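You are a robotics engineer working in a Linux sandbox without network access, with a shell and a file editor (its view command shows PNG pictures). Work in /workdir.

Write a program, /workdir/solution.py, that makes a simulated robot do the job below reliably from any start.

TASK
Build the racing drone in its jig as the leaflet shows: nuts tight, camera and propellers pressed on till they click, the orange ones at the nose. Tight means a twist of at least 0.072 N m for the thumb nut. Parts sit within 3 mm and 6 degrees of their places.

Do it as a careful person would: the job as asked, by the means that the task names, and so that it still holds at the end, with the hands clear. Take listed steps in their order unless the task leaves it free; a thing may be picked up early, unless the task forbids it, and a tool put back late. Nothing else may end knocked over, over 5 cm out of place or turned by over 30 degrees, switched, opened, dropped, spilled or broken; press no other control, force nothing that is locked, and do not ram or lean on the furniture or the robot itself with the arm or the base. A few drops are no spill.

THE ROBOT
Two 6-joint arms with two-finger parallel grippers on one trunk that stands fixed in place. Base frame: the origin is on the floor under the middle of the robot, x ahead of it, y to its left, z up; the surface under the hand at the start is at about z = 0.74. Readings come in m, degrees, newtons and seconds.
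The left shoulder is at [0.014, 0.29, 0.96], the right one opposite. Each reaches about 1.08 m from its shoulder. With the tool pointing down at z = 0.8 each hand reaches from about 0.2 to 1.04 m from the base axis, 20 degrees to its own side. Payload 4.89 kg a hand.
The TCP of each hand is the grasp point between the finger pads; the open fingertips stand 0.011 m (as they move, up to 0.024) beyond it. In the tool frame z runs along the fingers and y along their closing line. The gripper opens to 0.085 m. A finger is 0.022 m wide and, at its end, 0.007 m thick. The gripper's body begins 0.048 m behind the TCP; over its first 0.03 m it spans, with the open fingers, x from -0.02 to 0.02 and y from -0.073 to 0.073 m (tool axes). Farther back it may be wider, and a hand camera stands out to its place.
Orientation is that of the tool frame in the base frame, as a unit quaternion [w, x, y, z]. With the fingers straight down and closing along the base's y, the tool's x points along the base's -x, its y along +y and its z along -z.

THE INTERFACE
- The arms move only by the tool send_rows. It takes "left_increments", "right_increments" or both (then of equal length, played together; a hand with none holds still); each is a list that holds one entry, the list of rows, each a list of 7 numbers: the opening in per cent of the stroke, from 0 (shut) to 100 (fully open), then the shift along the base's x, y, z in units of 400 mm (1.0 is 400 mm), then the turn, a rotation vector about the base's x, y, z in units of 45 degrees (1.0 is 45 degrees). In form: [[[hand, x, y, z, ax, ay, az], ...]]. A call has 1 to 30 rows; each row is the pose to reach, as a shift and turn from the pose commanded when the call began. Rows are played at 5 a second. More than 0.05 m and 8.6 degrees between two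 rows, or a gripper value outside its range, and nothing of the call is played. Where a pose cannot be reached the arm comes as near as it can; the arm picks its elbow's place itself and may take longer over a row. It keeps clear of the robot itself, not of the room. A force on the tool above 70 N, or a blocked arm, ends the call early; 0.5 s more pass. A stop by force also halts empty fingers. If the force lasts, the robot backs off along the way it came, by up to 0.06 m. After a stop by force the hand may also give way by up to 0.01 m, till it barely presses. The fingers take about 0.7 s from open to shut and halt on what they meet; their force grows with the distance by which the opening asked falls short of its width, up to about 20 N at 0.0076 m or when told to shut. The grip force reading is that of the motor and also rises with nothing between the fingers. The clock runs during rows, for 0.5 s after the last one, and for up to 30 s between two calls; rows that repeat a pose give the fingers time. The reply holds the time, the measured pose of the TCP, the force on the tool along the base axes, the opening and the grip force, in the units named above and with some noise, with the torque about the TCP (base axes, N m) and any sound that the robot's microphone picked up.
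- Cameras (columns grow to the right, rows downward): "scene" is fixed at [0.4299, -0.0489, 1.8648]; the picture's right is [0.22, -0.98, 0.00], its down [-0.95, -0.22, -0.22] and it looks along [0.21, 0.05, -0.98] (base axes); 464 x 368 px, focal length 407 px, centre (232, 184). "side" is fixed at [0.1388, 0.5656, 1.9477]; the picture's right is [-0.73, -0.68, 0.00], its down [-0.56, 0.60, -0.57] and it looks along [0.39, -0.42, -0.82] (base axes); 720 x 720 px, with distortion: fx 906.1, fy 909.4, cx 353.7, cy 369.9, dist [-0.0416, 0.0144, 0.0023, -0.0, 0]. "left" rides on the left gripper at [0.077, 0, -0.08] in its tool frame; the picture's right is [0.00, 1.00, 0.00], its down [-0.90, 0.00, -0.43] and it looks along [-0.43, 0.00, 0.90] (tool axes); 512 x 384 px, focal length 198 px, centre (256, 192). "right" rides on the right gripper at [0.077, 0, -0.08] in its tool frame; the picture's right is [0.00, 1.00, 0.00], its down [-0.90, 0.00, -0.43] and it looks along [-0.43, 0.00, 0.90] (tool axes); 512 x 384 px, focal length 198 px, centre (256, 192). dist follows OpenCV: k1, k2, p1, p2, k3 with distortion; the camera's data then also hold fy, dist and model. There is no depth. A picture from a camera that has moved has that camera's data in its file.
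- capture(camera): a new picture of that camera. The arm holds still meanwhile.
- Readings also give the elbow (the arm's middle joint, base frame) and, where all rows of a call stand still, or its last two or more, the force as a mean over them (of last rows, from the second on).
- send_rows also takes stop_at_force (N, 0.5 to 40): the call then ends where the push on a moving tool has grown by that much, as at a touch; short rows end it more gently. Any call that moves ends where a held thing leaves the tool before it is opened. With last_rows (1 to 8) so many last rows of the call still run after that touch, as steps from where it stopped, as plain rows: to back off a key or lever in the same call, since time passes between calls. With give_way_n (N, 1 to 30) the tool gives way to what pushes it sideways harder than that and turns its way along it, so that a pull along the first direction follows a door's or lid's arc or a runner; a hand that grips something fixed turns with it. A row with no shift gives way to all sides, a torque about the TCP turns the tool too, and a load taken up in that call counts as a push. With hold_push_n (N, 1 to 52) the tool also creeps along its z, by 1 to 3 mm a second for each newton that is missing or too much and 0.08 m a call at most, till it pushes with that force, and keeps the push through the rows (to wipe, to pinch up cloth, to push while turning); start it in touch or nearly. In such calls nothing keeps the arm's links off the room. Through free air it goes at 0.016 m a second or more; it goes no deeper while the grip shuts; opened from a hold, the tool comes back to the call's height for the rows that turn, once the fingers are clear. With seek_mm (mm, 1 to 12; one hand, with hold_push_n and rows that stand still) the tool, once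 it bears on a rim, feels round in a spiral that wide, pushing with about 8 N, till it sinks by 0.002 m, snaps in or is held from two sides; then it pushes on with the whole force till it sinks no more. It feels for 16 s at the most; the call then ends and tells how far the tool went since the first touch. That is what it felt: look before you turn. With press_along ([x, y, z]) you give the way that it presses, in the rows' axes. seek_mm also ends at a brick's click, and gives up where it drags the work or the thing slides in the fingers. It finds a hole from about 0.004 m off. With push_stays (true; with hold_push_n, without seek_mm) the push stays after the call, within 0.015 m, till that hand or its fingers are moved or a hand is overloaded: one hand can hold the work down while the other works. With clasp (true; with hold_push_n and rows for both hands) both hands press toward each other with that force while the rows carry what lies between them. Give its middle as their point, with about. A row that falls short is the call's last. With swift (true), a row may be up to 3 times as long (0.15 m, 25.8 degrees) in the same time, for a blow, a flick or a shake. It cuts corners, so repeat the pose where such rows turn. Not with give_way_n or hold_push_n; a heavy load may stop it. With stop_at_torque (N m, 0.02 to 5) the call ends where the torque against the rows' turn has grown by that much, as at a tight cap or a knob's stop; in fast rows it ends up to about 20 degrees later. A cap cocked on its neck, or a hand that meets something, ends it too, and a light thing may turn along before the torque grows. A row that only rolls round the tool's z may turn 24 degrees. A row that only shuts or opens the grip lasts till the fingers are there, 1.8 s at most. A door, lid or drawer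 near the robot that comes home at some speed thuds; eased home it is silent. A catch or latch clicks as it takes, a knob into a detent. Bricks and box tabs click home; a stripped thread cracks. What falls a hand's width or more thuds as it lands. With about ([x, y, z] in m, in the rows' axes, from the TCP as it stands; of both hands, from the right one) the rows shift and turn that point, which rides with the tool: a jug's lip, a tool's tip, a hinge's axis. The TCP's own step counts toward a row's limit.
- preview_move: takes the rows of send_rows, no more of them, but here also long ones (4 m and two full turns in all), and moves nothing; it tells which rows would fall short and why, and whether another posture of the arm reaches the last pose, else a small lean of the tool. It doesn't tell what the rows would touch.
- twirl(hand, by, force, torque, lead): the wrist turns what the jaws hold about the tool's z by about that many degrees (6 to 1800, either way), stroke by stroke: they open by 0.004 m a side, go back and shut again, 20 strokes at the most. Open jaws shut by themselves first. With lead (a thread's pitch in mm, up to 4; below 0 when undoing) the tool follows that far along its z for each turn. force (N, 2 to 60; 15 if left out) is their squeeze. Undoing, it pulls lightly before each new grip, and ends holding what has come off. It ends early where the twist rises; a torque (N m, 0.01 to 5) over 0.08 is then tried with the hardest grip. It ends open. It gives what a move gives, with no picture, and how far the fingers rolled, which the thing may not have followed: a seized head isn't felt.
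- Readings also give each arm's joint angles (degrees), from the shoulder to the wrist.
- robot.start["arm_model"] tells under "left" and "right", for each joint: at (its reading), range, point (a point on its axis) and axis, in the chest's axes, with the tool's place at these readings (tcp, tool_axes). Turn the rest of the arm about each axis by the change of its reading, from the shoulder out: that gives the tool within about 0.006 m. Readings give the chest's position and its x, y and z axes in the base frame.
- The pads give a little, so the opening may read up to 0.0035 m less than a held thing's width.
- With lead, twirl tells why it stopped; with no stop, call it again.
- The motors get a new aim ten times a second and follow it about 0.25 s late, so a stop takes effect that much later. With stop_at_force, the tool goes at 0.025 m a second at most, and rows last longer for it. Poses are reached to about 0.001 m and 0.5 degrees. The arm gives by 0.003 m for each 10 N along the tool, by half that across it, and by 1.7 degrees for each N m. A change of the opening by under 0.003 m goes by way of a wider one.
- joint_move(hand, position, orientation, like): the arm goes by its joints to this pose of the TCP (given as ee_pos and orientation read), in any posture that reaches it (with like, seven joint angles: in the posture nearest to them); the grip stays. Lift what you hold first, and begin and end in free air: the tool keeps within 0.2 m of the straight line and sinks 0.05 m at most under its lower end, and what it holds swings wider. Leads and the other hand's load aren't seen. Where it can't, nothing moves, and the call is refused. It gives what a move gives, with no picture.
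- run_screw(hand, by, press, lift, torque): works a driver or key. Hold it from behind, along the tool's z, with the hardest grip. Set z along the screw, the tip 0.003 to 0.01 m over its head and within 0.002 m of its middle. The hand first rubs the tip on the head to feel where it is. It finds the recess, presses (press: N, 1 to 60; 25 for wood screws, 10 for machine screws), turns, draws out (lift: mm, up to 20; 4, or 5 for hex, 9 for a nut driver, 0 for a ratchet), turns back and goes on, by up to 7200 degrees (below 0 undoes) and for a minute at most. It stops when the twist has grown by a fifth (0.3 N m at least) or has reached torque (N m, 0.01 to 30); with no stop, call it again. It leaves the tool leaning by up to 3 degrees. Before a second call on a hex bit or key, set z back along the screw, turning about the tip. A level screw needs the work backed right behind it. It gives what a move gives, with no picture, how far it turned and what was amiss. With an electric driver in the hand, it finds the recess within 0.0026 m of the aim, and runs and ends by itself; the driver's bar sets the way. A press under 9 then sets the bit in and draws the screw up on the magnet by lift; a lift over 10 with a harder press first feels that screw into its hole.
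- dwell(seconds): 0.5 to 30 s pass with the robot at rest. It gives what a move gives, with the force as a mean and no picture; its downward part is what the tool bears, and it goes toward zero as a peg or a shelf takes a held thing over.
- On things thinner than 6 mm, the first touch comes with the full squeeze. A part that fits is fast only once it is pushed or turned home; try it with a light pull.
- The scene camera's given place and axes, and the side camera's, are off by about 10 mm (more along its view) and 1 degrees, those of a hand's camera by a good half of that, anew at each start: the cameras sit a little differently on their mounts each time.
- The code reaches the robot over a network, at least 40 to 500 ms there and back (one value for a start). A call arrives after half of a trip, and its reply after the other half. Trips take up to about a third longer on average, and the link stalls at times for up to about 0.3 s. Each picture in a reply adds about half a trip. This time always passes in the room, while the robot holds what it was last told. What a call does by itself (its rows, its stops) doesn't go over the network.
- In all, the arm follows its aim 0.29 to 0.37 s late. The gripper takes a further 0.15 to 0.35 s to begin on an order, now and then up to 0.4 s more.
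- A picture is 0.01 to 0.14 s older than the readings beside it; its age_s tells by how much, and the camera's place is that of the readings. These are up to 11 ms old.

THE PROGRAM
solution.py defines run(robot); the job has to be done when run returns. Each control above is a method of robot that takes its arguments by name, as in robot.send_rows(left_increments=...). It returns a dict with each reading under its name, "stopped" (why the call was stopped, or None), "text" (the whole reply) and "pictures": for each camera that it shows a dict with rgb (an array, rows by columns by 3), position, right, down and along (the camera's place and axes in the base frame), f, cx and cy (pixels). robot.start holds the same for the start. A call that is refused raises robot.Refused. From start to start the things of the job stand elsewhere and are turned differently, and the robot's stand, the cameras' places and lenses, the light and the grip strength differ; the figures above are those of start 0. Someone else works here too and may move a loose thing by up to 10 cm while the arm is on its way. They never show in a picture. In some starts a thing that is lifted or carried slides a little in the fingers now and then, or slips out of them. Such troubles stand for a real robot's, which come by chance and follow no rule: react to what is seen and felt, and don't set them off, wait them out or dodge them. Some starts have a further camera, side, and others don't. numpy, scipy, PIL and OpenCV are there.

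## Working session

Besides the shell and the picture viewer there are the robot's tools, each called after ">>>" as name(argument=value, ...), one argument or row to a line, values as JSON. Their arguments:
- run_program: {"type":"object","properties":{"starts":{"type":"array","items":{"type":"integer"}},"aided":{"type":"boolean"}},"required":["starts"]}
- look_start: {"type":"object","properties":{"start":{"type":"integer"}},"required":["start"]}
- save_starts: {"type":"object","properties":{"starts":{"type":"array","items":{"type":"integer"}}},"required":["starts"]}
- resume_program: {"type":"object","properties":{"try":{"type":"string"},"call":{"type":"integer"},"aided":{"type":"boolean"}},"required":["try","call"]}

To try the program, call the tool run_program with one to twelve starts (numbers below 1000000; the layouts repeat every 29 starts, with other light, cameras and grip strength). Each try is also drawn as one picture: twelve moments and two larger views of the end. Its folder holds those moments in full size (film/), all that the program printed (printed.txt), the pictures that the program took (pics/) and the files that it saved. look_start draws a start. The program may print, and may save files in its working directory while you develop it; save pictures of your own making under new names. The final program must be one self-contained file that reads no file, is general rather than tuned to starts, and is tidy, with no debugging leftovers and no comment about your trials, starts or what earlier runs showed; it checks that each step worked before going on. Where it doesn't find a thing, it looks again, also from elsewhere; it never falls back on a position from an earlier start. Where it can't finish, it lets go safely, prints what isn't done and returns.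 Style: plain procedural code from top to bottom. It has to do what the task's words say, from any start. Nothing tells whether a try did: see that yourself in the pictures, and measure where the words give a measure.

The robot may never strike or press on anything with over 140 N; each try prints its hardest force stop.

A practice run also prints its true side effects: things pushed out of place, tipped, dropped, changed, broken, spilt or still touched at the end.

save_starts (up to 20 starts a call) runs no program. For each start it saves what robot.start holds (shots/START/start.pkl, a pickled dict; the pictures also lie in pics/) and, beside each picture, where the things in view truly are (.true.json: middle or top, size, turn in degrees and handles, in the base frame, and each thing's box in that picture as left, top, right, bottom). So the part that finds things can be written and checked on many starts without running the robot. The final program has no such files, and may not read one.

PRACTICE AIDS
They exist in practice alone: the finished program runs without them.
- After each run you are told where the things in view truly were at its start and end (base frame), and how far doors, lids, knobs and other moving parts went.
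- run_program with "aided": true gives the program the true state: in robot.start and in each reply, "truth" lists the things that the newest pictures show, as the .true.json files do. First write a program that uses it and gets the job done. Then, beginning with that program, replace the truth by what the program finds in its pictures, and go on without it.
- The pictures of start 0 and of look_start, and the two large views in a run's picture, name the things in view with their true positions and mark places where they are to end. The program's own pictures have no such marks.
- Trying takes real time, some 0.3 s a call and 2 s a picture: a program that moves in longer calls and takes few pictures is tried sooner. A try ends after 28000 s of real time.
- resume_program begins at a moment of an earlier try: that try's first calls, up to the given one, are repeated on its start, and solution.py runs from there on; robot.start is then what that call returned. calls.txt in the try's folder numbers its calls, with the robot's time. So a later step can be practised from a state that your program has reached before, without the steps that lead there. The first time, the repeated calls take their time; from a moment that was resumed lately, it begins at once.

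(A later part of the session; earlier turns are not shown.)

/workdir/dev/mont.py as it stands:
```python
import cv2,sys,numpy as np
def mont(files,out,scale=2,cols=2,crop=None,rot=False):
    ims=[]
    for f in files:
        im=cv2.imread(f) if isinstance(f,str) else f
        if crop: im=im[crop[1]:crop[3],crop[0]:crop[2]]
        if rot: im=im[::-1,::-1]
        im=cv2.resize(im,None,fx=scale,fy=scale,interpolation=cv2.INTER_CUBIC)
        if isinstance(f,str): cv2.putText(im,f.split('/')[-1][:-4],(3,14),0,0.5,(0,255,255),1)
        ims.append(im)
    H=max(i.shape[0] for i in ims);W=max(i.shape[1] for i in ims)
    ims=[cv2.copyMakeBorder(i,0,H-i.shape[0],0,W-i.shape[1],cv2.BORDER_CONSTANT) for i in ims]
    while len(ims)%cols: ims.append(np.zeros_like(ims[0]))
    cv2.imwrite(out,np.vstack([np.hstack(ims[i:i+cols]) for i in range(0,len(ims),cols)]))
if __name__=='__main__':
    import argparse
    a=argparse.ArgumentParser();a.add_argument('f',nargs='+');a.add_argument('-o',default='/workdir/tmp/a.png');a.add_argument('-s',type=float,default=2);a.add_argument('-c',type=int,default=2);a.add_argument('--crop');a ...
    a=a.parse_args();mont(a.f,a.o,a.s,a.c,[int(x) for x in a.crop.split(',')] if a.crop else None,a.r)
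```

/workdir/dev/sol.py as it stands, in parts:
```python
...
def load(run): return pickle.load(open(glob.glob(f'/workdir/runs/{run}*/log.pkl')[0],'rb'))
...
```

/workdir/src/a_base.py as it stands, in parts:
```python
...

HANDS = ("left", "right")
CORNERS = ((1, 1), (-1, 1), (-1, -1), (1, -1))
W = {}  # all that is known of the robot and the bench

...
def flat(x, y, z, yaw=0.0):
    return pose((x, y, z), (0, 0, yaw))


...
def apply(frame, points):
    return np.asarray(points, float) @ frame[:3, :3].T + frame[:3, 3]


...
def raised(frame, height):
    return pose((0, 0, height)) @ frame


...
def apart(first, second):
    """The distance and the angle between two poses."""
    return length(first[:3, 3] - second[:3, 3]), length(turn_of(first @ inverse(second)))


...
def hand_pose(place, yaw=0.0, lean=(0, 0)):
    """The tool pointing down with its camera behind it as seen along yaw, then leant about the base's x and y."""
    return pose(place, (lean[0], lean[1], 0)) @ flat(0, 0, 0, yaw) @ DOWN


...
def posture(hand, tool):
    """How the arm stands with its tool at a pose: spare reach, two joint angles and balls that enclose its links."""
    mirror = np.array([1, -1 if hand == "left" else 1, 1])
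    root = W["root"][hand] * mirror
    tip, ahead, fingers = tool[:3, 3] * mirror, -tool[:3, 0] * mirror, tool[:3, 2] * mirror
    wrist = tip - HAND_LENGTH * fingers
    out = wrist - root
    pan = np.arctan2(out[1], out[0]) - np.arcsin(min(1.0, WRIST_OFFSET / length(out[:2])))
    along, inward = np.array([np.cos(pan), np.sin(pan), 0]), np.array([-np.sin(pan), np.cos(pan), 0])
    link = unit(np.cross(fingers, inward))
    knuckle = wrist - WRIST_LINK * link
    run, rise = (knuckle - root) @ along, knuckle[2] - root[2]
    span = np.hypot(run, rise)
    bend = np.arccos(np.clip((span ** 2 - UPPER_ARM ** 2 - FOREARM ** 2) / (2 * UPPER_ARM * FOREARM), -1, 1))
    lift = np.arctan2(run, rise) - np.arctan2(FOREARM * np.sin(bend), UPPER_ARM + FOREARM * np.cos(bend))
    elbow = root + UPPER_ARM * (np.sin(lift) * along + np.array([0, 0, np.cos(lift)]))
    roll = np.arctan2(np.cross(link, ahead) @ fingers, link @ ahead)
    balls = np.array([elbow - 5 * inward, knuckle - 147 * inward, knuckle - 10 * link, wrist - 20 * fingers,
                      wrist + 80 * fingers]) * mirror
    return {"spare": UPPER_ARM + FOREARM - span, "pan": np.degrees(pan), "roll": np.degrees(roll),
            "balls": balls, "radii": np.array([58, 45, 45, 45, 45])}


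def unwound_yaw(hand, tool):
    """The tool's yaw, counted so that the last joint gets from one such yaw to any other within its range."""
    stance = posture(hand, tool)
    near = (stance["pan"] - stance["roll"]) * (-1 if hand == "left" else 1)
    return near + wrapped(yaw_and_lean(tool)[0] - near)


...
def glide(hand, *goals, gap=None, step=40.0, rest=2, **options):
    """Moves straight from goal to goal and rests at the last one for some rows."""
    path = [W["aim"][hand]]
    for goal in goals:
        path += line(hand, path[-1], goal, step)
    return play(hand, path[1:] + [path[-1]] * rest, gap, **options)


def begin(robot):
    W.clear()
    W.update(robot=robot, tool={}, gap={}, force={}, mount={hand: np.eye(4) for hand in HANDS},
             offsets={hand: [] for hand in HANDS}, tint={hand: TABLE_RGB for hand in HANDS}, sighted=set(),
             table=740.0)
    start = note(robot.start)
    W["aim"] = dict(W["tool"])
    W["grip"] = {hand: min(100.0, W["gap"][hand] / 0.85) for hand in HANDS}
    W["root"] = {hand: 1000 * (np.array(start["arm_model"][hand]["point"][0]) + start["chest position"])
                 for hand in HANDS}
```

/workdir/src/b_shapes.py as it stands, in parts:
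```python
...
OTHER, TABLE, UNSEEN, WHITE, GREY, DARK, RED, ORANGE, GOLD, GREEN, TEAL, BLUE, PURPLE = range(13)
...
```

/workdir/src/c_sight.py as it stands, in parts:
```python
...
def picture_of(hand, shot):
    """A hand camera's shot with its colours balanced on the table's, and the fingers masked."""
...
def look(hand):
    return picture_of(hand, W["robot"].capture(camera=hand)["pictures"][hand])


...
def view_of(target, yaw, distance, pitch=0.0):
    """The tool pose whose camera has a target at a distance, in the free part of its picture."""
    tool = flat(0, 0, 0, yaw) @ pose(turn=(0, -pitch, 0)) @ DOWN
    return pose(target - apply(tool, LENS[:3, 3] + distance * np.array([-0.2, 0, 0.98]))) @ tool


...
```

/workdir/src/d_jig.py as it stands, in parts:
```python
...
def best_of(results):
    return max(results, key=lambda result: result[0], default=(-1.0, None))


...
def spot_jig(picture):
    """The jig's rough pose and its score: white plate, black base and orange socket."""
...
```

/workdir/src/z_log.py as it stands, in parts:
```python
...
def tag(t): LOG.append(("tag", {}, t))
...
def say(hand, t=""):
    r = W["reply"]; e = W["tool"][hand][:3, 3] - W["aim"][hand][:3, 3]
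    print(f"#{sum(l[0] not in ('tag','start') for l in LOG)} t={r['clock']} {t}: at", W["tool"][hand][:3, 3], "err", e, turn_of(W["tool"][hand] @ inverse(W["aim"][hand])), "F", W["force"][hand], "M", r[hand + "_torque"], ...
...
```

```bash
cd /workdir; cat src/c_sight.py src/d_jig.py
```

```text
# ---------------------------------------------------------------- pictures

TABLE_RGB = np.array([112.0, 134.0, 154.0])
HUES = {RED: (-20, 12, 0.55, 35), ORANGE: (12, 35, 0.62, 70), GOLD: (35, 64, 0.55, 35), GREEN: (90, 168, 0.35, 25),
        TEAL: (168, 192, 0.6, 60), BLUE: (198, 230, 0.68, 55), PURPLE: (236, 300, 0.38, 30)}
CHANNELS = {WHITE: (0.8, 0, 0), GREY: (0.8, 0, 0), DARK: (1.2, 0, -1.7), RED: (1, -1, 0), ORANGE: (0.7, 0, -0.7),
            GOLD: (0.35, 0.35, -1), GREEN: (-0.4, 1, -1.2), TEAL: (-0.9, 1.2, -0.4), BLUE: (-1.2, 0, 0.8),
            PURPLE: (0.6, -1.6, 0.6)}


def hue_saturation_value(rgb):
    hue, saturation, value = cv2.split(cv2.cvtColor(rgb.astype(np.float32), cv2.COLOR_RGB2HSV))
    return (hue + 40) % 360 - 40, saturation, value


def colours_of(rgb):
    """Sorts the pixels of a balanced picture by colour."""
    hue, saturation, value = hue_saturation_value(rgb)
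    colours = np.full(hue.shape, OTHER, np.uint8)
    colours[saturation < 0.22] = GREY
    colours[(saturation < 0.22) & (value > 165)] = WHITE
    colours[(value < 55) | ((saturation < 0.3) & (value < 80))] = DARK
    colours[(hue > 188) & (hue < 228) & (saturation > 0.13 + 0.2 * np.clip(1.5 - value / 80, 0, 1))
            & (saturation < 0.6) & (value > 55)] = TABLE
    for colour, (first, last, least_saturation, least_value) in HUES.items():
        colours[(hue >= first) & (hue < last) & (saturation > least_saturation) & (value > least_value)] = colour
    return colours


def picture_of(hand, shot):
    """A hand camera's shot with its colours balanced on the table's, and the fingers masked."""
    turn = Rotation.from_matrix(np.array([shot["right"], shot["down"], shot["along"]]).T).as_rotvec(degrees=True)
    given, read = pose(1000 * np.array(shot["position"]), turn), W["tool"][hand] @ LENS
    W["offsets"][hand].append(np.r_[given[:3, 3] - read[:3, 3], turn_of(given @ inverse(read))])
    hue, saturation, value = hue_saturation_value(shot["rgb"])
    table = shot["rgb"][(hue > 180) & (hue < 235) & (saturation > 0.08) & (saturation < 0.55) & (value > 70)]
    if len(table) > 8000:
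        W["tint"][hand] = np.percentile(table, 60, axis=0)
    rgb = (shot["rgb"] * TABLE_RGB / W["tint"][hand]).astype(np.float32)
    picture = {"hand": hand, "given": given, "rgb": rgb, "colours": colours_of(rgb), "f": shot["f"],
               "centre": np.array([shot["cx"], shot["cy"]]) - 0.5}
    fingers = hand_shape(W["gap"][hand])["solids"][2:]
    picture["colours"][covered(picture, fingers, tool_at(picture), 1 if hand in W["sighted"] else 16)] = UNSEEN
    return picture


def look(hand):
    return picture_of(hand, W["robot"].capture(camera=hand)["pictures"][hand])


def tool_at(picture):
    """Where the tool stood for a picture. The camera's data are finer than the readings but have a steady offset."""
    if picture.get("offsets") != len(W["offsets"][picture["hand"]]):
        offset = np.mean(W["offsets"][picture["hand"]], axis=0)
        lens = pose(turn=-offset[3:]) @ picture["given"]
        lens[:3, 3] = picture["given"][:3, 3] - offset[:3]
        picture.update(tool=lens @ inverse(LENS), offsets=len(W["offsets"][picture["hand"]]))
    return picture["tool"]


def lens_at(picture):
    return tool_at(picture) @ LENS @ W["mount"][picture["hand"]]


def view_of(target, yaw, distance, pitch=0.0):
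    """The tool pose whose camera has a target at a distance, in the free part of its picture."""
    tool = flat(0, 0, 0, yaw) @ pose(turn=(0, -pitch, 0)) @ DOWN
    return pose(target - apply(tool, LENS[:3, 3] + distance * np.array([-0.2, 0, 0.98]))) @ tool


def pixels_of(picture, points, lens=None):
    seen = apply(inverse(lens_at(picture) if lens is None else lens), points)
    return seen[..., :2] / np.maximum(seen[..., 2:], 5) * picture["f"] + picture["centre"]


def rays_of(picture, pixels):
    rays = np.insert((np.asarray(pixels) - picture["centre"]) / picture["f"], 2, 1, axis=-1)
    return unit(rays) @ lens_at(picture)[:3, :3].T


def point_at(picture, pixel, height):
    """The point at a height that shows at a pixel."""
    eye, ray = lens_at(picture)[:3, 3], rays_of(picture, pixel)
    return eye + ray * (height - eye[2]) / min(ray[2], -0.05)


def colours_at(picture, pixels):
    rows, columns = picture["colours"].shape
    column, row = np.moveaxis(np.rint(pixels).astype(int), -1, 0)
    inside = (column >= 0) & (column < columns) & (row >= 0) & (row < rows)
    return np.where(inside, picture["colours"][row.clip(0, rows - 1), column.clip(0, columns - 1)], UNSEEN)


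def covered(picture, solids, frame, margin):
    """The pixels that solids at a pose cover, with a margin."""
    mask = np.zeros(picture["colours"].shape, np.uint8)
    for solid in solids:
        corners = pixels_of(picture, apply(frame, solid["corners"])).clip(-5000, 5000)
        cv2.fillConvexPoly(mask, cv2.convexHull(np.rint(corners).astype(np.int32)), 1)
    return cv2.dilate(mask, np.ones((2 * margin + 1, 2 * margin + 1))) > 0


# ---------------------------------------------------------------- finding a shape in pictures

def votes_for(colour):
    """How each colour seen speaks for a place that should have a colour."""
    votes = np.full(13, -0.3, np.float32)
    votes[[TABLE, UNSEEN, OTHER]] = -1, 0, 0
    akin = {DARK: [GREY], GREY: [WHITE, DARK, OTHER, ORANGE], WHITE: [GREY], GREEN: [DARK, GREY, OTHER],
            BLUE: [DARK], GOLD: [ORANGE], PURPLE: [DARK], RED: [DARK]}
    votes[akin.get(colour, [])] = 0.4
    votes[colour] = 1
    return votes


def likeness(picture, shape, frame, spread=0.0):
    """How well a picture shows a shape at a pose, slid sideways by up to spread. Gives the score and that pose."""
    corners = apply(frame, shape["corners"])
    outline, eye, middle = pixels_of(picture, corners), lens_at(picture)[:3, 3], corners.mean(0)
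    step = max(np.ptp(outline, axis=0).max() / 32, 0.8)
    slack = int(np.ceil(spread * picture["f"] / length(middle - eye) / step))
    axes = [np.arange(-3 - slack, np.ptp(side) // step + 4 + slack) * step + side.min() for side in outline.T]
    grid = np.stack(np.meshgrid(*axes), axis=-1)
    inner = grid[slack:grid.shape[0] - slack, slack:grid.shape[1] - slack]
    rays = rays_of(picture, inner.reshape(-1, 2)) @ frame[:3, :3]
    wanted = cast(shape, apply(inverse(frame), eye), rays)[1].reshape(inner.shape[:2])
    seen, body = colours_at(picture, grid), (wanted != OTHER).astype(np.uint8)
    rim = cv2.dilate(body, np.ones((7, 7))) > cv2.dilate(body, np.ones((3, 3)))
    present = [colour for colour in np.unique(wanted) if colour != OTHER]
    if not present:
        return -1.0, frame
    main = max(present, key=lambda colour: (wanted == colour).sum())
    pairs = [(votes_for(colour)[seen], wanted == colour) for colour in present]
    pairs.append((seen == main, rim * (-0.7 * body.sum() / rim.sum())))
    scores = sum(cv2.matchTemplate(image.astype(np.float32), mask.astype(np.float32), cv2.TM_CCORR)
                 for image, mask in pairs)
    row, column = np.unravel_index(scores.argmax(), scores.shape)
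    shifted = pixels_of(picture, middle) + step * (np.array([column, row]) - slack)
    return scores.max() / body.sum(), pose(point_at(picture, shifted, middle[2]) - middle) @ frame


def edges_of(picture, shape, frame, lens, span):
    """Seeks a shape's outline within span pixels. Gives its points, where they were found and the way across."""
    eye = apply(inverse(frame), lens[:3, 3])
    facing = np.einsum("nij,nj->ni", shape["marks"][:, 2:], eye - shape["marks"][:, 0]) > 0
    outline = facing[:, 0] != facing[:, 1]
    (points, along, first, second), colours = shape["marks"][outline].swapaxes(0, 1), shape["mark_colours"][outline]
    outside = points + 0.3 * unit(first + second)
    depth, behind = cast(shape, eye, unit(outside - eye))
    pixels, ahead, beside = (pixels_of(picture, apply(frame, at), lens) for at in (points, points + along, outside))
    along = unit(ahead - pixels)
    across = along[:, ::-1] * (1, -1)
    across *= np.sign(((beside - pixels) * across).sum(1))[:, None]
    steps = np.arange(-span - 1, span + 1.01, 0.5)
    probes = (pixels[:, None, None] + steps[:, None, None] * across[:, None, None]
              + np.array([-1, 0, 1])[:, None] * along[:, None, None])
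    rgb = np.stack([map_coordinates(picture["rgb"][..., k], [probes[..., 1], probes[..., 0]], order=1).mean(2)
                    for k in range(3)], axis=-1)
    profile = np.einsum("nsk,nk->ns", rgb, np.reshape([CHANNELS[colour] for colour in colours], (-1, 3)))
    fall = profile[:, :-2] - profile[:, 2:]
    fall, steps = (fall[:, :-2] + 2 * fall[:, 1:-1] + fall[:, 2:]) / 4, steps[2:-2]
    peak = (fall * np.exp(-0.5 * (steps / span) ** 2)).argmax(1)
    before, top, after = (fall[np.arange(len(peak)), np.clip(peak + k, 0, len(steps) - 1)] for k in (-1, 0, 1))
    offset = steps[peak] + np.clip(0.25 * (before - after) / np.minimum(before - 2 * top + after, -1e-6), -0.5, 0.5)
    found = pixels + offset[:, None] * across
    visible = (depth > length(points - eye) - 0.3) & (behind != colours)
    visible &= (colours_at(picture, found + across) != UNSEEN) & (colours_at(picture, pixels) != UNSEEN)
    good = visible & (top > 6) & (peak > 0) & (peak < len(steps) - 1)
    return points[good], found[good], across[good], visible.sum()


def fit(pictures, shape, frame, freedom, axes=None, spans=(4, 2.5, 2, 2)):
    """Lays a shape's outline on the edges in pictures. Freedom tells how far it may shift along and turn about the
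    axes and, with six more numbers, how far the camera may on its mount. Gives the pose, the change of the mount
    and the share of the outline that was met."""
    axes = pose(apply(frame, shape["corners"]).mean(0)) if axes is None else axes
    freedom = np.pad(np.array(freedom, float), (0, 12 - len(freedom)))
    free, change = np.eye(12)[freedom > 0] * freedom, np.zeros(12)
    lenses = [lens_at(picture) for picture in pictures]

    def poses(change):
        return axes @ pose(change[:3], change[3:6]) @ inverse(axes) @ frame, pose(change[6:9], change[9:])

    def misses(change):
        placed, mount = poses(change)
        return np.concatenate([((pixels_of(picture, apply(placed, points), lens @ mount) - found) * across).sum(1)
                               for picture, lens, (points, found, across, _) in zip(pictures, lenses, edges)])

    for span in spans:
        placed, mount = poses(change)
        edges = [edges_of(picture, shape, placed, lens @ mount, span) for picture, lens in zip(pictures, lenses)]
        miss = misses(change)
        slopes = np.array([(misses(change + 1e-4 * way) - miss) / 1e-4 for way in free]).T
        so_far, step = change[freedom > 0] / freedom[freedom > 0], np.zeros(len(free))
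        for scale in (3, 2, 1, 1, 1, 1):
            weights = 2 / (1 + ((miss + slopes @ step) / (scale * max(0.3, span / 8))) ** 2)
            step = -np.linalg.solve((slopes.T * weights) @ slopes + np.eye(len(free)),
                                    slopes.T @ (weights * miss) + so_far)
        change = change + step @ free
    met = (np.abs(miss + slopes @ step) < 0.8).sum() / max(sum(edge[3] for edge in edges), 8)
    return (*poses(change), met)


# ---------------------------------------------------------------- the jig and the cameras' mounts

def blobs_of(picture, mask, least, most):
    """The places on the table of a mask's patches whose area lies between two bounds, the largest first."""
    _, _, stats, centres = cv2.connectedComponentsWithStats(mask.astype(np.uint8))
    eye, found = lens_at(picture)[:3, 3], []
    for size, centre in zip(stats[1:, cv2.CC_STAT_AREA], centres[1:]):
        place = point_at(picture, centre, W["table"] + 8)
        area = size * ((place - eye) @ lens_at(picture)[:3, 2] / picture["f"]) ** 2
        if size >= 4 and least < area < most and length(place - eye) < 650:
            found.append((area, place))
    return [place for _, place in sorted(found, key=lambda blob: -blob[0])]


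def best_of(results):
    return max(results, key=lambda result: result[0], default=(-1.0, None))


def match(picture, shape, rests, near, spread, step=15):
    """The pose near a place in which a shape best matches a picture, and its score."""
    middle = (shape["corners"].min(0) + shape["corners"].max(0)) / 2
    frames = [flat(0, 0, W["table"], yaw) @ rest for rest, turn in rests for yaw in range(0, turn, step)]
    rough = [likeness(picture, shape, pose((near - apply(frame, middle)) * (1, 1, 0)) @ frame, spread)
             for frame in frames]
    rough.sort(key=lambda result: -result[0])
    return best_of(likeness(picture, shape, turned(frame, apply(frame, middle), (0, 0, yaw)), 8)
                   for _, frame in rough[:3] for yaw in (0, -step / 3, step / 3))


def spot_jig(picture):
    """The jig's rough pose and its score: white plate, black base and orange socket."""
    dark = cv2.morphologyEx((picture["colours"] == DARK).astype(np.uint8), cv2.MORPH_CLOSE, np.ones((5, 5)))
    results = []
    for place in blobs_of(picture, dark, 2500, 20000):
        score, frame = match(picture, SHAPES["jig"], [(np.eye(4), 360)], place, 35)
        frame, _, met = fit([picture], SHAPES["jig"], frame, (20, 20, 10, 0, 0, 8), spans=(8, 6, 4, 3, 2))
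        socket = covered(picture, SHAPES["jig"]["solids"][8:9], frame, 1)
        if (picture["colours"][socket] == ORANGE).mean() > 0.08:
            results.append((score * met, frame))
    return best_of(results)
```

```bash
cd /workdir; cat src/z_log.py src/x_common.py; cat dev/sol.py; cat dev/t2.py
```

```text
# ---- development only
import pickle as _pk, time as _tm, traceback as _tb, sys as _sys
np.set_printoptions(suppress=True, linewidth=170, precision=2)
LOG = []
class _Spy:
    def __init__(s, robot):
        s._r = robot; s.start = robot.start; s.Refused = robot.Refused; LOG.append(("start", {}, robot.start))
    def __getattr__(s, name):
        def call(**kw):
            try:
                r = getattr(s._r, name)(**kw)
            except s.Refused as e:
                LOG.append((name, kw, {"refused": str(e)})); raise
            LOG.append((name, kw, r)); return r
        return call
def tag(t): LOG.append(("tag", {}, t))
def extra(r): return [l for l in r["text"].split("\n") if not l.startswith(("left_", "right_", "chest", "clock", "stops so")) and "joints allow" not in l]
def say(hand, t=""):
    r = W["reply"]; e = W["tool"][hand][:3, 3] - W["aim"][hand][:3, 3]
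    print(f"#{sum(l[0] not in ('tag','start') for l in LOG)} t={r['clock']} {t}: at", W["tool"][hand][:3, 3], "err", e, turn_of(W["tool"][hand] @ inverse(W["aim"][hand])), "F", W["force"][hand], "M", r[hand + "_torque"], "gap", round(W["gap"][hand], 1), r[hand + "_finger_force"], *extra(r))
_run = run
def run(robot):
    t = _tm.time(); out = _sys.stdout; _sys.stdout = open("out.txt", "w", buffering=1)
    try:
        _run(_Spy(robot))
    except Exception:
        _tb.print_exc(file=_sys.stdout); _tb.print_exc(limit=-2, file=out)
    finally:
        _sys.stdout.close(); _sys.stdout = out
        _pk.dump(LOG, open("log.pkl", "wb")); print("real", round(_tm.time() - t), "cpu", round(_tm.process_time()), "".join(open("out.txt").readlines()[-1:])[:300])
JIG=flat(766.85,-30.05,740,-0.07)
def settle(hand, goal, tolerance=0.35):
    bias=np.zeros(3)
    for attempt in range(4):
        aim=pose(-bias)@goal
        play(hand,[raised(aim@flat(0,0,0,1.3),3),aim,aim,aim])
        error=W["tool"][hand][:3,3]-goal[:3,3]
        if length(error[:2])<tolerance: break
        bias+=0.7*error
    say(hand,f"settle{attempt}")
def pick(h,place,yaw,width,opening,clear=1.2,lean=(0,0),top=860):
    T=hand_pose((place[0],place[1],740+clear),yaw,lean)@pose((0,0,-reach_of_tips(width)))
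    glide(h,raised(W["aim"][h],max(0,top-W["aim"][h][2,3])),raised(T,top-T[2,3]),raised(T,25),gap=opening)
    glide(h,T,step=4,stop_at_force=5); settle(h,T); tag("pregrip"); look(h)
    play(h,[W["aim"][h]]*6,gap=0); say(h,"gripped"); G=W["tool"][h]
    glide(h,raised(W["aim"][h],top-T[2,3])); say(h,"lifted"); tag("lifted"); look(h)
    return G
def put(h,T,hover,opening,top=860,press=0):
    glide(h,raised(T,top-T[2,3]),raised(T,hover)); settle(h,raised(T,hover)); tag("hover"); look(h)
    for k in range(3):
        glide(h,raised(W["aim"][h],T[2,3]-3-W["aim"][h][2,3]),step=2,rest=0,stop_at_force=3); say(h,"down"); print("above seat",W["tool"][h][2,3]-T[2,3],"side",W["tool"][h][:2,3]-T[:2,3])
        if W["tool"][h][2,3]-T[2,3]<1.5: break
    for k in range(press):
        play(h,[raised(W["aim"][h],-1.5)]*3); say(h,"press"); print("above seat",W["tool"][h][2,3]-T[2,3])
        if W["force"][h][2]>32: break
    if press: play(h,[W["tool"][h]]*3)
    tag("down"); look(h)
    play(h,[W["aim"][h]]*4,gap=opening); say(h,"open")
    glide(h,raised(W["aim"][h],top-T[2,3])); say(h,"up"); tag("done"); look(h)
"""dev: loads the sources as one module and replays logs"""
import sys,glob,pickle,os,types,time
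sys.path.insert(0,'/workdir/dev')
_src=''.join(open(f).read() for f in sorted(glob.glob('/workdir/src/[a-w]_*.py')))
open('/workdir/tmp/whole.py','w').write(_src)
exec(compile(_src,'/workdir/tmp/whole.py','exec'))
from mont import mont
np.set_printoptions(suppress=True,linewidth=190,precision=2)
def load(run): return pickle.load(open(glob.glob(f'/workdir/runs/{run}*/log.pkl')[0],'rb'))
def replay(run,fresh=True,starts=True,hook=None):
    L=load(run); P=[]; t=None; n=0
    for name,kw,rep in L:
        if name=='start':
            if fresh: begin(types.SimpleNamespace(start=rep))
            else: note(rep)
            if hook: hook()
            if starts and fresh:
                for h in HANDS:
                    if h in rep['pictures']: p=picture_of(h,rep['pictures'][h]); p.update(tag='start',n=0,truth=rep.get('truth'),gap=W['gap'][h]); P.append(p)
            continue
        if name=='tag': t=rep; continue
        n+=1
        if name=='capture':
            if kw['camera'] in HANDS:
                p=picture_of(kw['camera'],rep['pictures'][kw['camera']]); p.update(tag=t,n=n,truth=rep.get('truth'),gap=W['gap'][kw['camera']]); P.append(p); t=None
        elif 'left_ee_pos' in rep: note(rep)
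    return P
def old005():
    import logs
    begin(types.SimpleNamespace(start=pickle.load(open('/workdir/shots/0/start.pkl','rb'))))
    st=W['reply']; P=[]; mount0()
    for h in HANDS: picture_of(h,st['pictures'][h])
    for s in logs.snaps('005_start0'):
        note(s['at']); p=picture_of(s['hand'],s); p['tag']=s['tag']; p['gap']=W['gap'][s['hand']]; P.append(p)
    return P
def mount0():
    W['sighted']=set(HANDS)
    W['mount']['left']=pose((0.021,-3.513,9.685),(-0.594,-0.637,0.068)); W['mount']['right']=pose((0.096,5.373,2.088),(-0.172,-0.145,-0.023))
PAL=np.array([(255,0,255),(112,134,154),(60,0,0),(255,255,255),(150,150,150),(0,0,0),(255,0,0),(255,130,0),(255,230,0),(0,160,0),(0,220,220),(0,60,255),(140,40,200)],np.uint8)
def bgr(p): return np.ascontiguousarray(p['rgb'].clip(0,255).astype(np.uint8)[:,:,::-1])
def labels(p): return np.ascontiguousarray(PAL[p['colours']][:,:,::-1])
def overlay(p,items,size=400,pad=12,whole=False,img=None):
    """items: (shape,frame)"""
    im=bgr(p) if img is None else img
    if whole: lo,hi=np.array([0,0]),np.array([512,384])
    else:
        c=np.vstack([pixels_of(p,apply(f,s['corners'])) for s,f in items]); m=(c.min(0)+c.max(0))/2; r=min(np.ptp(c,axis=0).max()/2+pad,256)
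        lo,hi=np.rint(m-r).astype(int),np.rint(m+r).astype(int)
    sc=size/(hi-lo)[0]
    M=np.array([[sc,0,(0.5-lo[0])*sc-0.5],[0,sc,(0.5-lo[1])*sc-0.5]])
    im=cv2.warpAffine(im,M,(size,int(round((hi-lo)[1]*sc))),flags=cv2.INTER_CUBIC)
    for s,f in items:
        pts,found,ac,_=edges_of(p,s,f,lens_at(p),2)
        for q in found: cv2.circle(im,tuple(np.rint(M@np.r_[q,1]).astype(int).tolist()),1,(0,0,255),-1)
        for q in pixels_of(p,apply(f,pts)): cv2.circle(im,tuple(np.rint(M@np.r_[q,1]).astype(int).tolist()),1,(0,255,0),-1)
    return im
def xyz(f): return np.r_[f[:3,3],yaw_of(f)]
from sol import *
for s in range(40):
    st=pickle.load(open(f'/workdir/shots/{s}/start.pkl','rb')); begin(types.SimpleNamespace(start=st)); t=time.time(); o=[]
    for h in HANDS:
        sc,f=spot_jig(picture_of(h,st['pictures'][h])); o.append(f'{sc:5.2f} '+(str(np.round(xyz(f))) if f is not None else '-'))
    print(s,*o,round(time.time()-t,1),sep='  ')
```

```bash
cd /workdir; ls runs/006_start3/pics runs/009_start0/pics | head -80; cat dev/mont.py; cat src/x1.py; cat shots/3/pics/*scene*.true.json | head -c 2500
```

```text
runs/006_start3/pics:
000_left.json
000_left.png
000_right.json
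000_right.png
000_scene.json
000_scene.png
000_side.json
000_side.png
002_left.json
002_left.png
004_left.json
004_left.png
007_left.json
007_left.png
010_right.json
010_right.png
013_right.json
013_right.png
015_right.json
015_right.png
037_right.json
037_right.png
046_right.json
046_right.png
055_right.json
055_right.png

runs/009_start0/pics:
086_left.json
086_left.png
094_left.json
094_left.png
097_left.json
097_left.png
100_left.json
100_left.png
107_left.json
107_left.png
109_left.json
109_left.png
112_left.json
112_left.png
119_left.json
119_left.png
123_left.json
123_left.png
129_left.json
129_left.png
131_left.json
131_left.png
133_left.json
133_left.png
135_left.json
135_left.png
138_left.json
138_left.png
140_left.json
140_left.png
142_left.json
142_left.png
import cv2,sys,numpy as np
def mont(files,out,scale=2,cols=2,crop=None,rot=False):
    ims=[]
    for f in files:
        im=cv2.imread(f) if isinstance(f,str) else f
        if crop: im=im[crop[1]:crop[3],crop[0]:crop[2]]
        if rot: im=im[::-1,::-1]
        im=cv2.resize(im,None,fx=scale,fy=scale,interpolation=cv2.INTER_CUBIC)
        if isinstance(f,str): cv2.putText(im,f.split('/')[-1][:-4],(3,14),0,0.5,(0,255,255),1)
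        ims.append(im)
    H=max(i.shape[0] for i in ims);W=max(i.shape[1] for i in ims)
    ims=[cv2.copyMakeBorder(i,0,H-i.shape[0],0,W-i.shape[1],cv2.BORDER_CONSTANT) for i in ims]
    while len(ims)%cols: ims.append(np.zeros_like(ims[0]))
    cv2.imwrite(out,np.vstack([np.hstack(ims[i:i+cols]) for i in range(0,len(ims),cols)]))
if __name__=='__main__':
    import argparse
    a=argparse.ArgumentParser();a.add_argument('f',nargs='+');a.add_argument('-o',default='/workdir/tmp/a.png');a.add_argument('-s',type=float,default=2);a.add_argument('-c',type=int,default=2);a.add_argument('--crop');a.add_argument('-r',action='store_true')
    a=a.parse_args();mont(a.f,a.o,a.s,a.c,[int(x) for x in a.crop.split(',')] if a.crop else None,a.r)
def run(robot):
    begin(robot)
    for hand,y in (("left",250),("right",-250)):
        for x,pitch in ((500,0),(690,0),(860,12)):
            glide(hand,hand_pose((x,y,1010),0,(0,-pitch))); say(hand,"survey"); tag("survey"); look(hand)
            st=posture(hand,W["tool"][hand]); print(st["pan"],st["roll"],st["spare"],W["reply"][hand+"_joint angles"],st["balls"][0],W["reply"][hand+"_elbow"])
        glide(hand,hand_pose((480,y*1.3,1010),0))
    h="right"
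    T=hand_pose((400,-100,860),30)
    glide(h,T,rest=0); say(h,"rest0")
    for i in range(5): note(robot.dwell(seconds=0.5)); say(h,"dwell")
    for d in ((1,0,0),(0,1,0),(0,0,1),(0.3,0,0),(0,-0.3,0),(0.3,0,0),(0,-0.3,0),(-5,0,0),(0,5,0)):
        glide(h,pose(d)@W["aim"][h],rest=1); say(h,f"step{d}")
    for gap in (0,16,42):
        glide(h,hand_pose((400,-100,740+reach_of_tips(gap)+6),30),gap=gap,rest=4); say(h,"above"); tag("gap"); look(h)
        glide(h,raised(W["aim"][h],-12),step=1,rest=0,stop_at_force=4); say(h,"touch"); print(740+reach_of_tips(gap))
        note(robot.dwell(seconds=0.5)); say(h,"dwell")
        glide(h,raised(W["aim"][h],-1),rest=3); say(h,"down1")
        glide(h,raised(W["aim"][h],-1),rest=3); say(h,"down2")
        glide(h,raised(W["aim"][h],20),rest=3); say(h,"up")
{"time_s": 0.0, "things": [{"name": "motor arm", "centre": [0.516, 0.255, 0.757], "size": [0.126, 0.031, 0.034], "yaw": 157.0, "tilt": 0, "foot_top_z": [0.74, 0.774], "box": [177, 111, 208, 131]}, {"name": "motor arm", "centre": [0.954, 0.408, 0.757], "size": [0.126, 0.031, 0.034], "yaw": -95.0, "tilt": 0, "foot_top_z": [0.74, 0.774], "box": [305, 77, 314, 107]}, {"name": "motor arm", "centre": [0.817, 0.463, 0.757], "size": [0.126, 0.031, 0.034], "yaw": -146.0, "tilt": 0, "foot_top_z": [0.74, 0.774], "box": [260, 68, 290, 86]}, {"name": "motor arm", "centre": [0.782, 0.26, 0.757], "size": [0.126, 0.031, 0.034], "yaw": -67.0, "tilt": 0, "foot_top_z": [0.74, 0.774], "box": [256, 110, 273, 141]}, {"name": "speed controller", "centre": [0.511, 0.132, 0.744], "size": [0.042, 0.062, 0.009], "yaw": -16.0, "tilt": 0, "foot_top_z": [0.74, 0.749], "box": [180, 145, 194, 163]}, {"name": "flight controller", "centre": [0.592, 0.386, 0.744], "size": [0.038, 0.038, 0.009], "yaw": -90.0, "tilt":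 0, "foot_top_z": [0.74, 0.749], "box": [210, 86, 218, 96]}, {"name": "standoff", "centre": [0.673, -0.431, 0.755], "size": [0.012, 0.012, 0.03], "yaw": -105.0, "tilt": 0, "foot_top_z": [0.74, 0.77]}, {"name": "standoff", "centre": [0.649, -0.35, 0.765], "size": [0.012, 0.012, 0.03], "yaw": 12.0, "tilt": 0, "foot_top_z": [0.75, 0.78]}, {"name": "standoff", "centre": [0.653, -0.104, 0.746], "size": [0.012, 0.012, 0.03], "yaw": -174.0, "tilt": 90, "foot_top_z": [0.738, 0.753], "box": [220, 216, 224, 225]}, {"name": "standoff", "centre": [0.6, -0.244, 0.755], "size": [0.012, 0.012, 0.03], "yaw": -18.0, "tilt": 0, "foot_top_z": [0.74, 0.77]}, {"name": "top plate", "centre": [0.637, -0.334, 0.745], "size": [0.083, 0.096, 0.01], "yaw": -90.0, "tilt": 0, "foot_top_z": [0.74, 0.75], "box": [198, 275, 227, 303]}, {"name": "push-on propeller", "centre": [0.533, -0.194, 0.748], "size": [0.127, 0.016, 0.017], "yaw": 79.0, "tilt": 0, "foot_top_z": [0.74, 0.757], "box": [179, 227, 191, 263]}, {"name": "push-on propeller", "centre": [0.694, -0.193, 0.748], "size": [0.127, 0.016, 0.017], "yaw": -102.0, "tilt": 0, "foot_top_z": [0.74, 0.757], "box": [226, 229, 238, 266]}, {"name": "push-on propeller", "centre": [0.637, -0.197, 0.748], "size": [0.127, 0.016, 0.017], "yaw": -87.0, "tilt": 0, "foot_top_z": [0.74, 0.757], "box": [213, 229, 218, 266]}, {"name": "push-on propeller", "centre": [0.747, -0.247, 0.748], "size": [0.127, 0.016, 0.017], "yaw": -84.0, "tilt": 0, "foot_top_z": [0.74, 0.757], "b
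```

View /workdir/start0/pics/000_side.png

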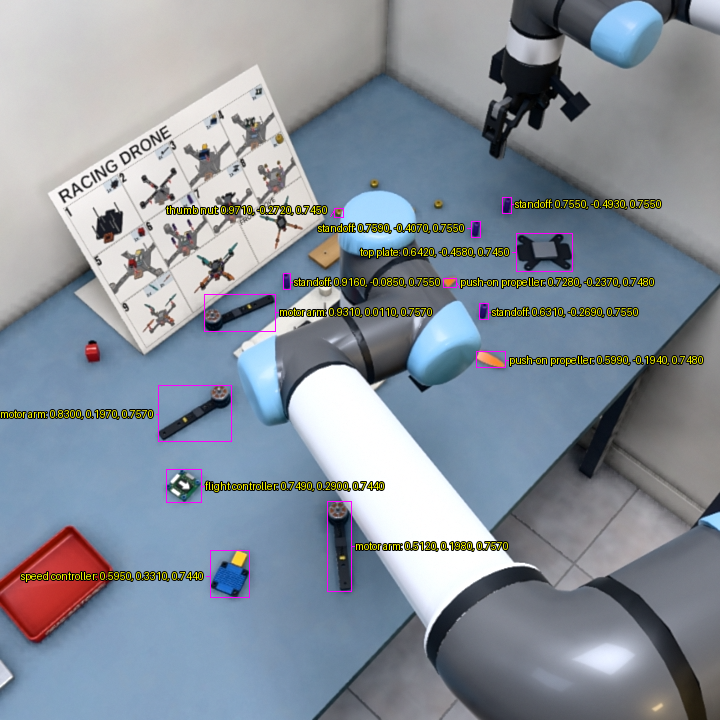

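```bash
cd /workdir; python3 dev/mont.py runs/006_start3/pics/0{02,04,07}_left.png runs/006_start3/pics/0{10,13,15}_right.png -s 1.2 -c 3 -o tmp/a.png; python3 dev/mont.py runs/006_start23/pics/0{02,04,07}_left.png runs/006_start23/pics/0{10,13,15}_right.png -s 1.2 -c 3 -o tmp/b.png
```

```text
[ WARN:0@0.060] global loadsave.cpp:275 findDecoder imread_('runs/006_start23/pics/004_left.png'): can't open/read file: check file path/integrity
Traceback (most recent call last):
  File "/workdir/dev/mont.py", line 18, in <module>
    a=a.parse_args();mont(a.f,a.o,a.s,a.c,[int(x) for x in a.crop.split(',')] if a.crop else None,a.r)
                     ~~~~^^^^^^^^^^^^^^^^^^^^^^^^^^^^^^^^^^^^^^^^^^^^^^^^^^^^^^^^^^^^^^^^^^^^^^^^^^^^^
  File "/workdir/dev/mont.py", line 8, in mont
    im=cv2.resize(im,None,fx=scale,fy=scale,interpolation=cv2.INTER_CUBIC)
cv2.error: OpenCV(4.12.0) /io/opencv/modules/imgproc/src/resize.cpp:4208: error: (-215:Assertion failed) !ssize.empty() in function 'resize'
```

View /workdir/tmp/a.png

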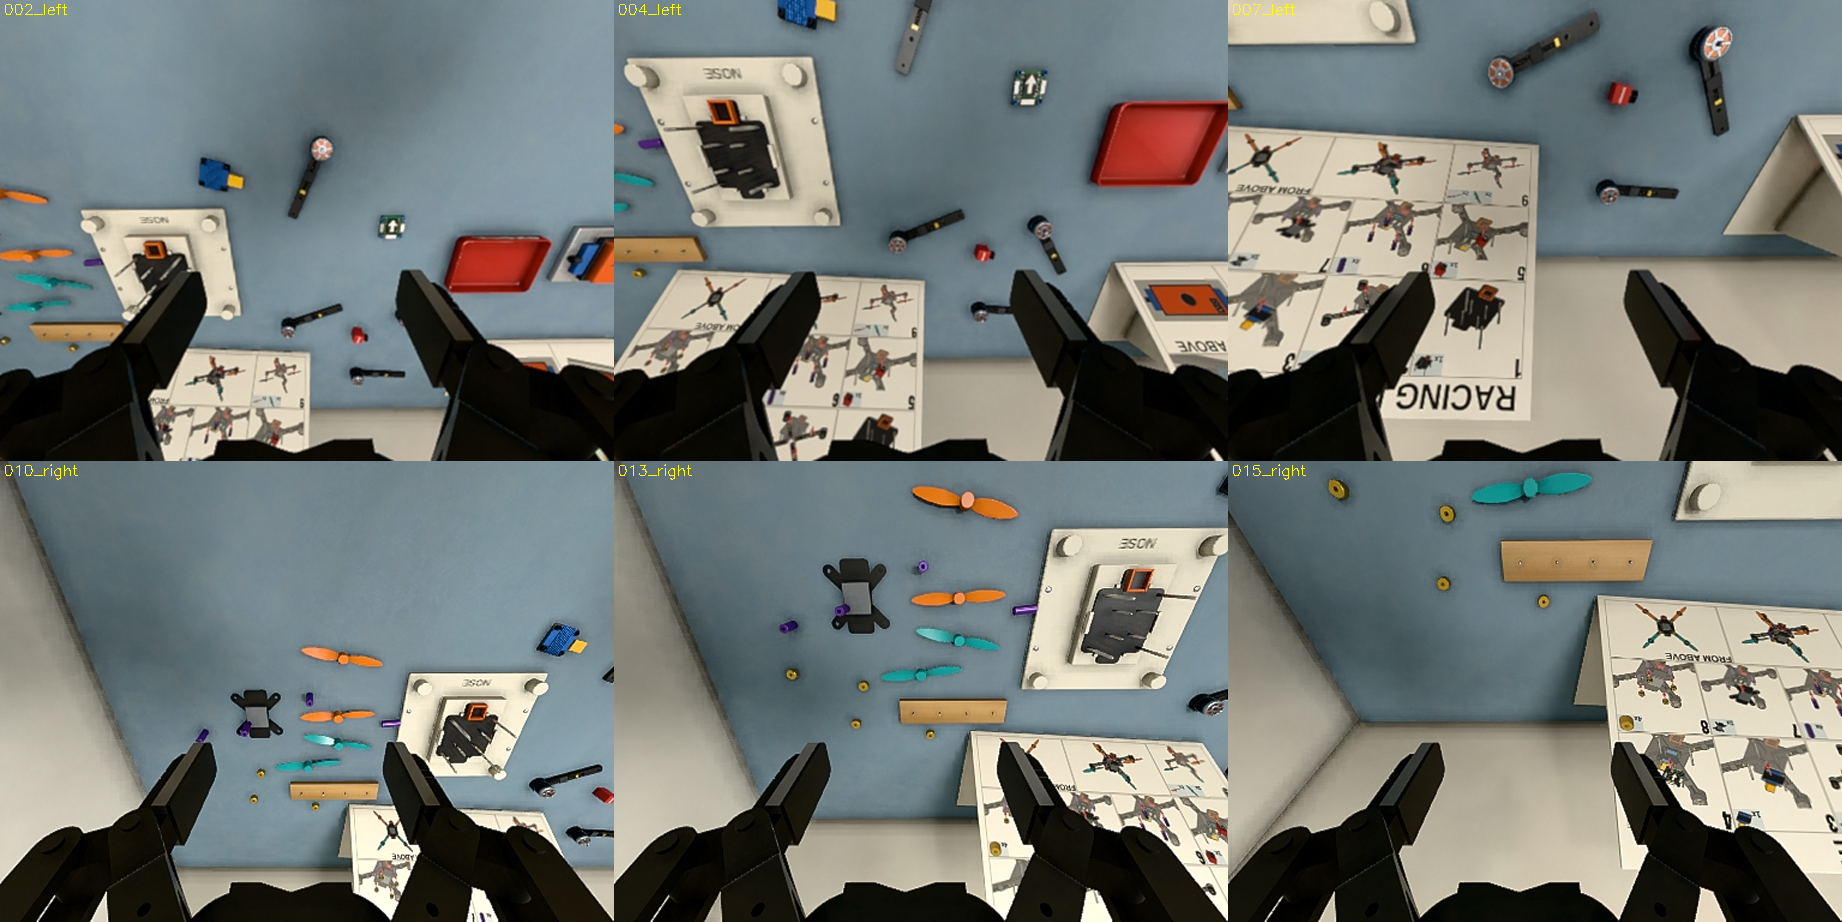

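View /workdir/tmp/b.png

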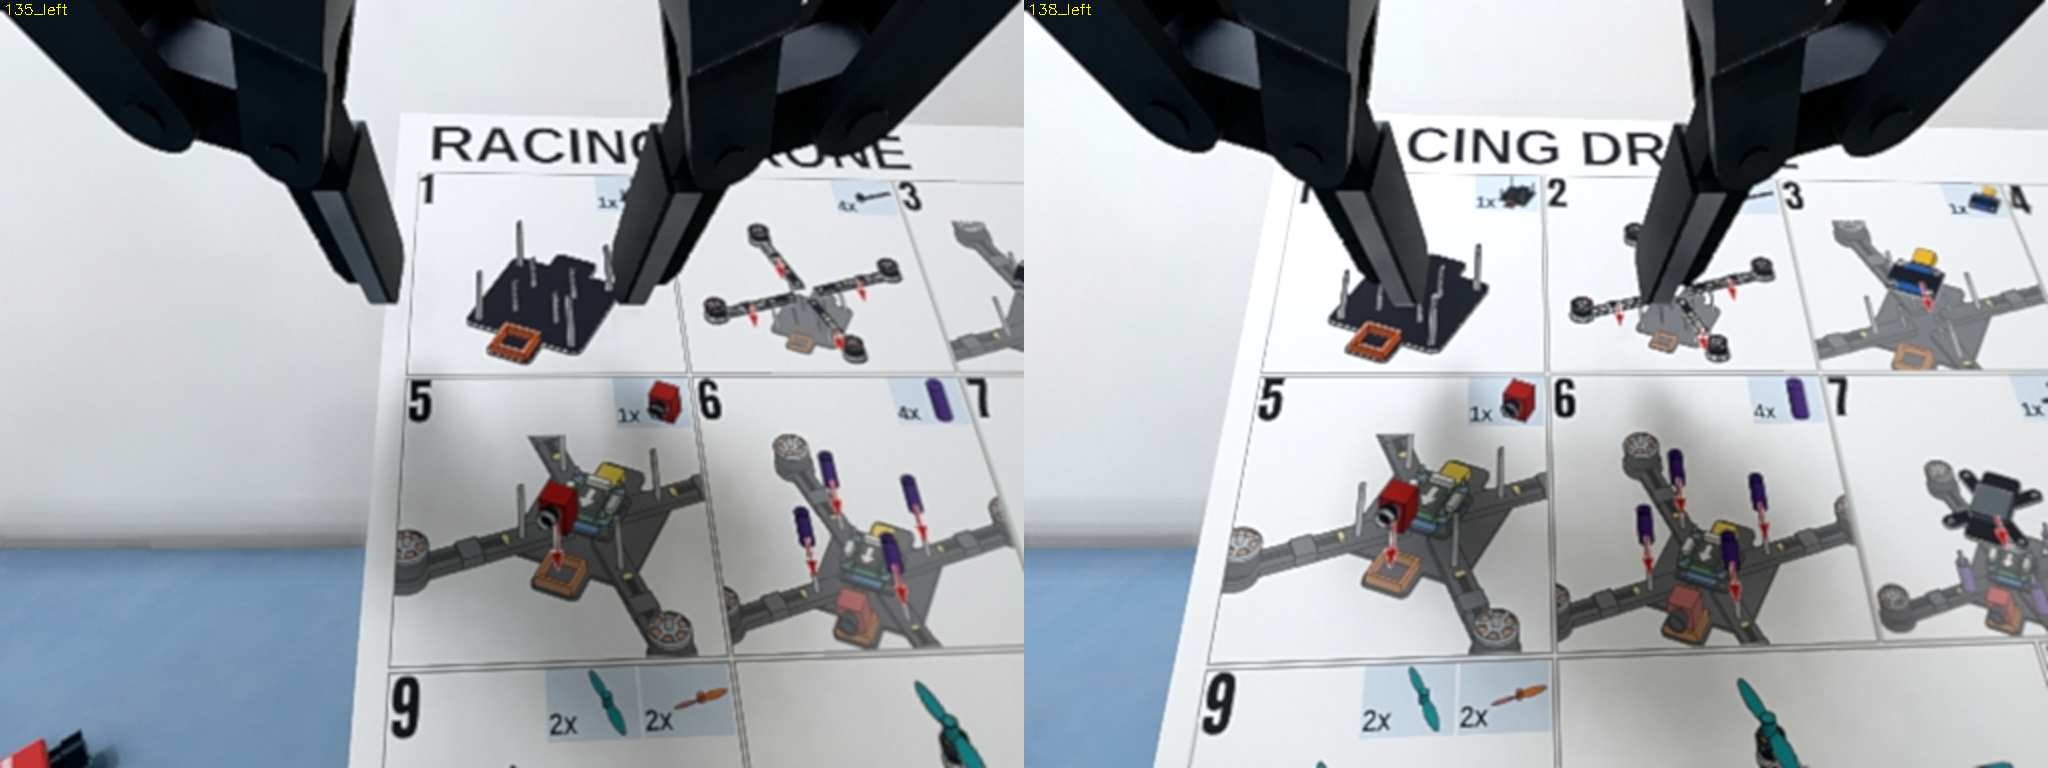

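```bash
cd /workdir; python3 - <<'E'
import re
s=open('src/d_jig.py').read()
s=s.replace('''        if (picture["colours"][socket] == ORANGE).mean() > 0.08:
''','''        if (picture["colours"][socket] == ORANGE).sum() > 0.08 * socket.sum():
''')
s+='''

def find_jig():
    """Seeks the jig in the first pictures, then from other places, and parks both hands."""
    first = W["robot"].start["pictures"]
    score, W["jig"] = best_of(spot_jig(picture_of(hand, first[hand])) for hand in HANDS if hand in first)
    for hand in HANDS:
        park(hand)
    for x, y in ((600, 100), (750, 0), (600, 300), (450, 0)):
        for hand in HANDS:
            if score < 0.3:
                glide(hand, hand_pose((x, y * SIDE[hand], 1050)))
                score, W["jig"] = spot_jig(look(hand))
                park(hand)
    return score >= 0.3


def sight_in(hand):
    """Finds how a hand's camera sits on its mount, from views of the jig all round. Gives the pictures."""
    pictures = []
    for yaw, distance, pitch in ((0, 260, 0), (60, 210, 22), (110, 190, 0), (0, 190, 28), (-70, 230, 18),
                                 (-140, 190, 0), (-40, 170, 0)):
        tool = view_of(apply(W["jig"], (0, 0, 15)), yaw * SIDE[hand], distance, pitch)
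        if reachable(hand, tool):
            glide(hand, tool)
            pictures.append(look(hand))
    return pictures


def survey(hand):
    """Pictures of a hand's half of the bench."""
    pictures = []
    for x, y, pitch in ((-230, 230, 0), (-40, 300, 0), (110, 270, 14)):
        glide(hand, hand_pose(apply(W["jig"], (x, y * SIDE[hand], 270)), 0, (0, -pitch)))
        pictures.append(look(hand))
    return pictures
'''
open('src/d_jig.py','w').write(s)
s=open('src/a_base.py').read()
s=s.replace('''HANDS = ("left", "right")
''','''HANDS = ("left", "right")
SIDE = {"left": 1, "right": -1}
''')
s=s.replace('''np.array([1, -1 if hand == "left" else 1, 1])''','''np.array([1, -SIDE[hand], 1])''')
s=s.replace('''near = (stance["pan"] - stance["roll"]) * (-1 if hand == "left" else 1)''','''near = (stance["roll"] - stance["pan"]) * SIDE[hand]''')
s=s.replace('''def unwound_yaw''','''def reachable(hand, tool):
    """Whether the arm gets its tool to a pose, and keeps off the walls there."""
    stance = posture(hand, tool)
    sideways = stance["balls"][:, 1] * SIDE[hand] + stance["radii"]
    return stance["spare"] > 8 and abs(stance["roll"]) < 168 and sideways.max() < W["wall"][hand] - 15


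def unwound_yaw''')
s=s.replace('''def begin(robot):''','''def park(hand):
    """Takes a hand up and back, out of the other one's way."""
    rest = hand_pose((420, 330 * SIDE[hand], W["table"] + 290))
    if apart(W["aim"][hand], rest)[0] > 20:
        glide(hand, raised(W["aim"][hand], max(0, W["table"] + 170 - W["aim"][hand][2, 3])), rest, gap=85, rest=0)


def begin(robot):''')
s=s.replace('''             table=740.0)''','''             wall={hand: np.inf for hand in HANDS}, table=740.0)''')
open('src/a_base.py','w').write(s)
E
cat > src/x5.py <<'E'


def run(robot):
    begin(robot)
    print(find_jig(), W["jig"][:3, 3])
    for hand in HANDS:
        tag("cal"); n = len(sight_in(hand)); say(hand, f"cal {n}")
        tag("survey"); survey(hand); say(hand, "survey")
        park(hand)
E
./mk.sh a_base.py b_shapes.py c_sight.py d_jig.py x5.py z_log.py
cat > dev/t3.py <<'E'
from sol import *
st=pickle.load(open(f'/workdir/shots/0/start.pkl','rb')); begin(types.SimpleNamespace(start=st))
for jig in ((767,-30),(610,25),(775,-82),(775,25)):
  W['jig']=flat(*jig,740)
  for hand in HANDS:
    o=[]
    for yaw, distance, pitch in ((0, 260, 0), (60, 210, 22), (110, 190, 0), (0, 190, 28), (-70, 230, 18),(-140, 190, 0), (-40, 170, 0)):
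        tool = view_of(apply(W["jig"], (0, 0, 15)), yaw * SIDE[hand], distance, pitch); p=posture(hand,tool); o.append((round(p['spare']),round(p['roll']),round(tool[2,3])))
    for x, y, pitch in ((-230, 230, 0), (-40, 300, 0), (110, 270, 14)):
        tool=hand_pose(apply(W["jig"], (x, y * SIDE[hand], 270)), 0, (0, -pitch)); p=posture(hand,tool); o.append((round(p['spare']),round(p['roll']),round(tool[2,3])))
    print(jig,hand,o)
E
cd dev; python3 t3.py
```

```text
(767, -30) left [(39, 23, 930), (63, 91, 885), (106, 131, 861), (182, 25, 867), (141, -50, 903), (87, -114, 861), (37, -16, 842), (315, 10, 1010), (176, 1, 1010), (97, 3, 1010)]
(767, -30) right [(68, 19, 930), (100, 87, 885), (135, 127, 861), (217, 20, 867), (167, -55, 903), (119, -118, 861), (68, -20, 842), (334, 3, 1010), (186, -4, 1010), (108, -1, 1010)]
(610, 25) left [(195, 23, 930), (215, 93, 885), (267, 132, 861), (340, 27, 867), (302, -51, 903), (244, -113, 861), (197, -15, 842), (443, 5, 1010), (321, -4, 1010), (251, -1, 1010)]
(610, 25) right [(167, 27, 930), (179, 97, 885), (238, 136, 861), (304, 31, 867), (275, -46, 903), (212, -109, 861), (167, -11, 842), (425, 14, 1010), (311, 1, 1010), (240, 4, 1010)]
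(775, -82) left [(5, 26, 930), (23, 93, 885), (72, 134, 861), (143, 28, 867), (108, -47, 903), (50, -111, 861), (1, -13, 842), (289, 15, 1010), (157, 6, 1010), (77, 7, 1010)]
(775, -82) right [(83, 15, 930), (124, 83, 885), (150, 123, 861), (238, 17, 867), (179, -59, 903), (138, -122, 861), (85, -23, 842), (339, -3, 1010), (183, -8, 1010), (107, -5, 1010)]
(775, 25) left [(59, 19, 930), (91, 87, 885), (126, 127, 861), (208, 21, 867), (158, -55, 903), (110, -118, 861), (58, -20, 842), (326, 4, 1010), (178, -3, 1010), (100, -1, 1010)]
(775, 25) right [(35, 22, 930), (60, 90, 885), (102, 131, 861), (179, 24, 867), (136, -51, 903), (83, -115, 861), (32, -16, 842), (311, 9, 1010), (170, 1, 1010), (91, 3, 1010)]
```

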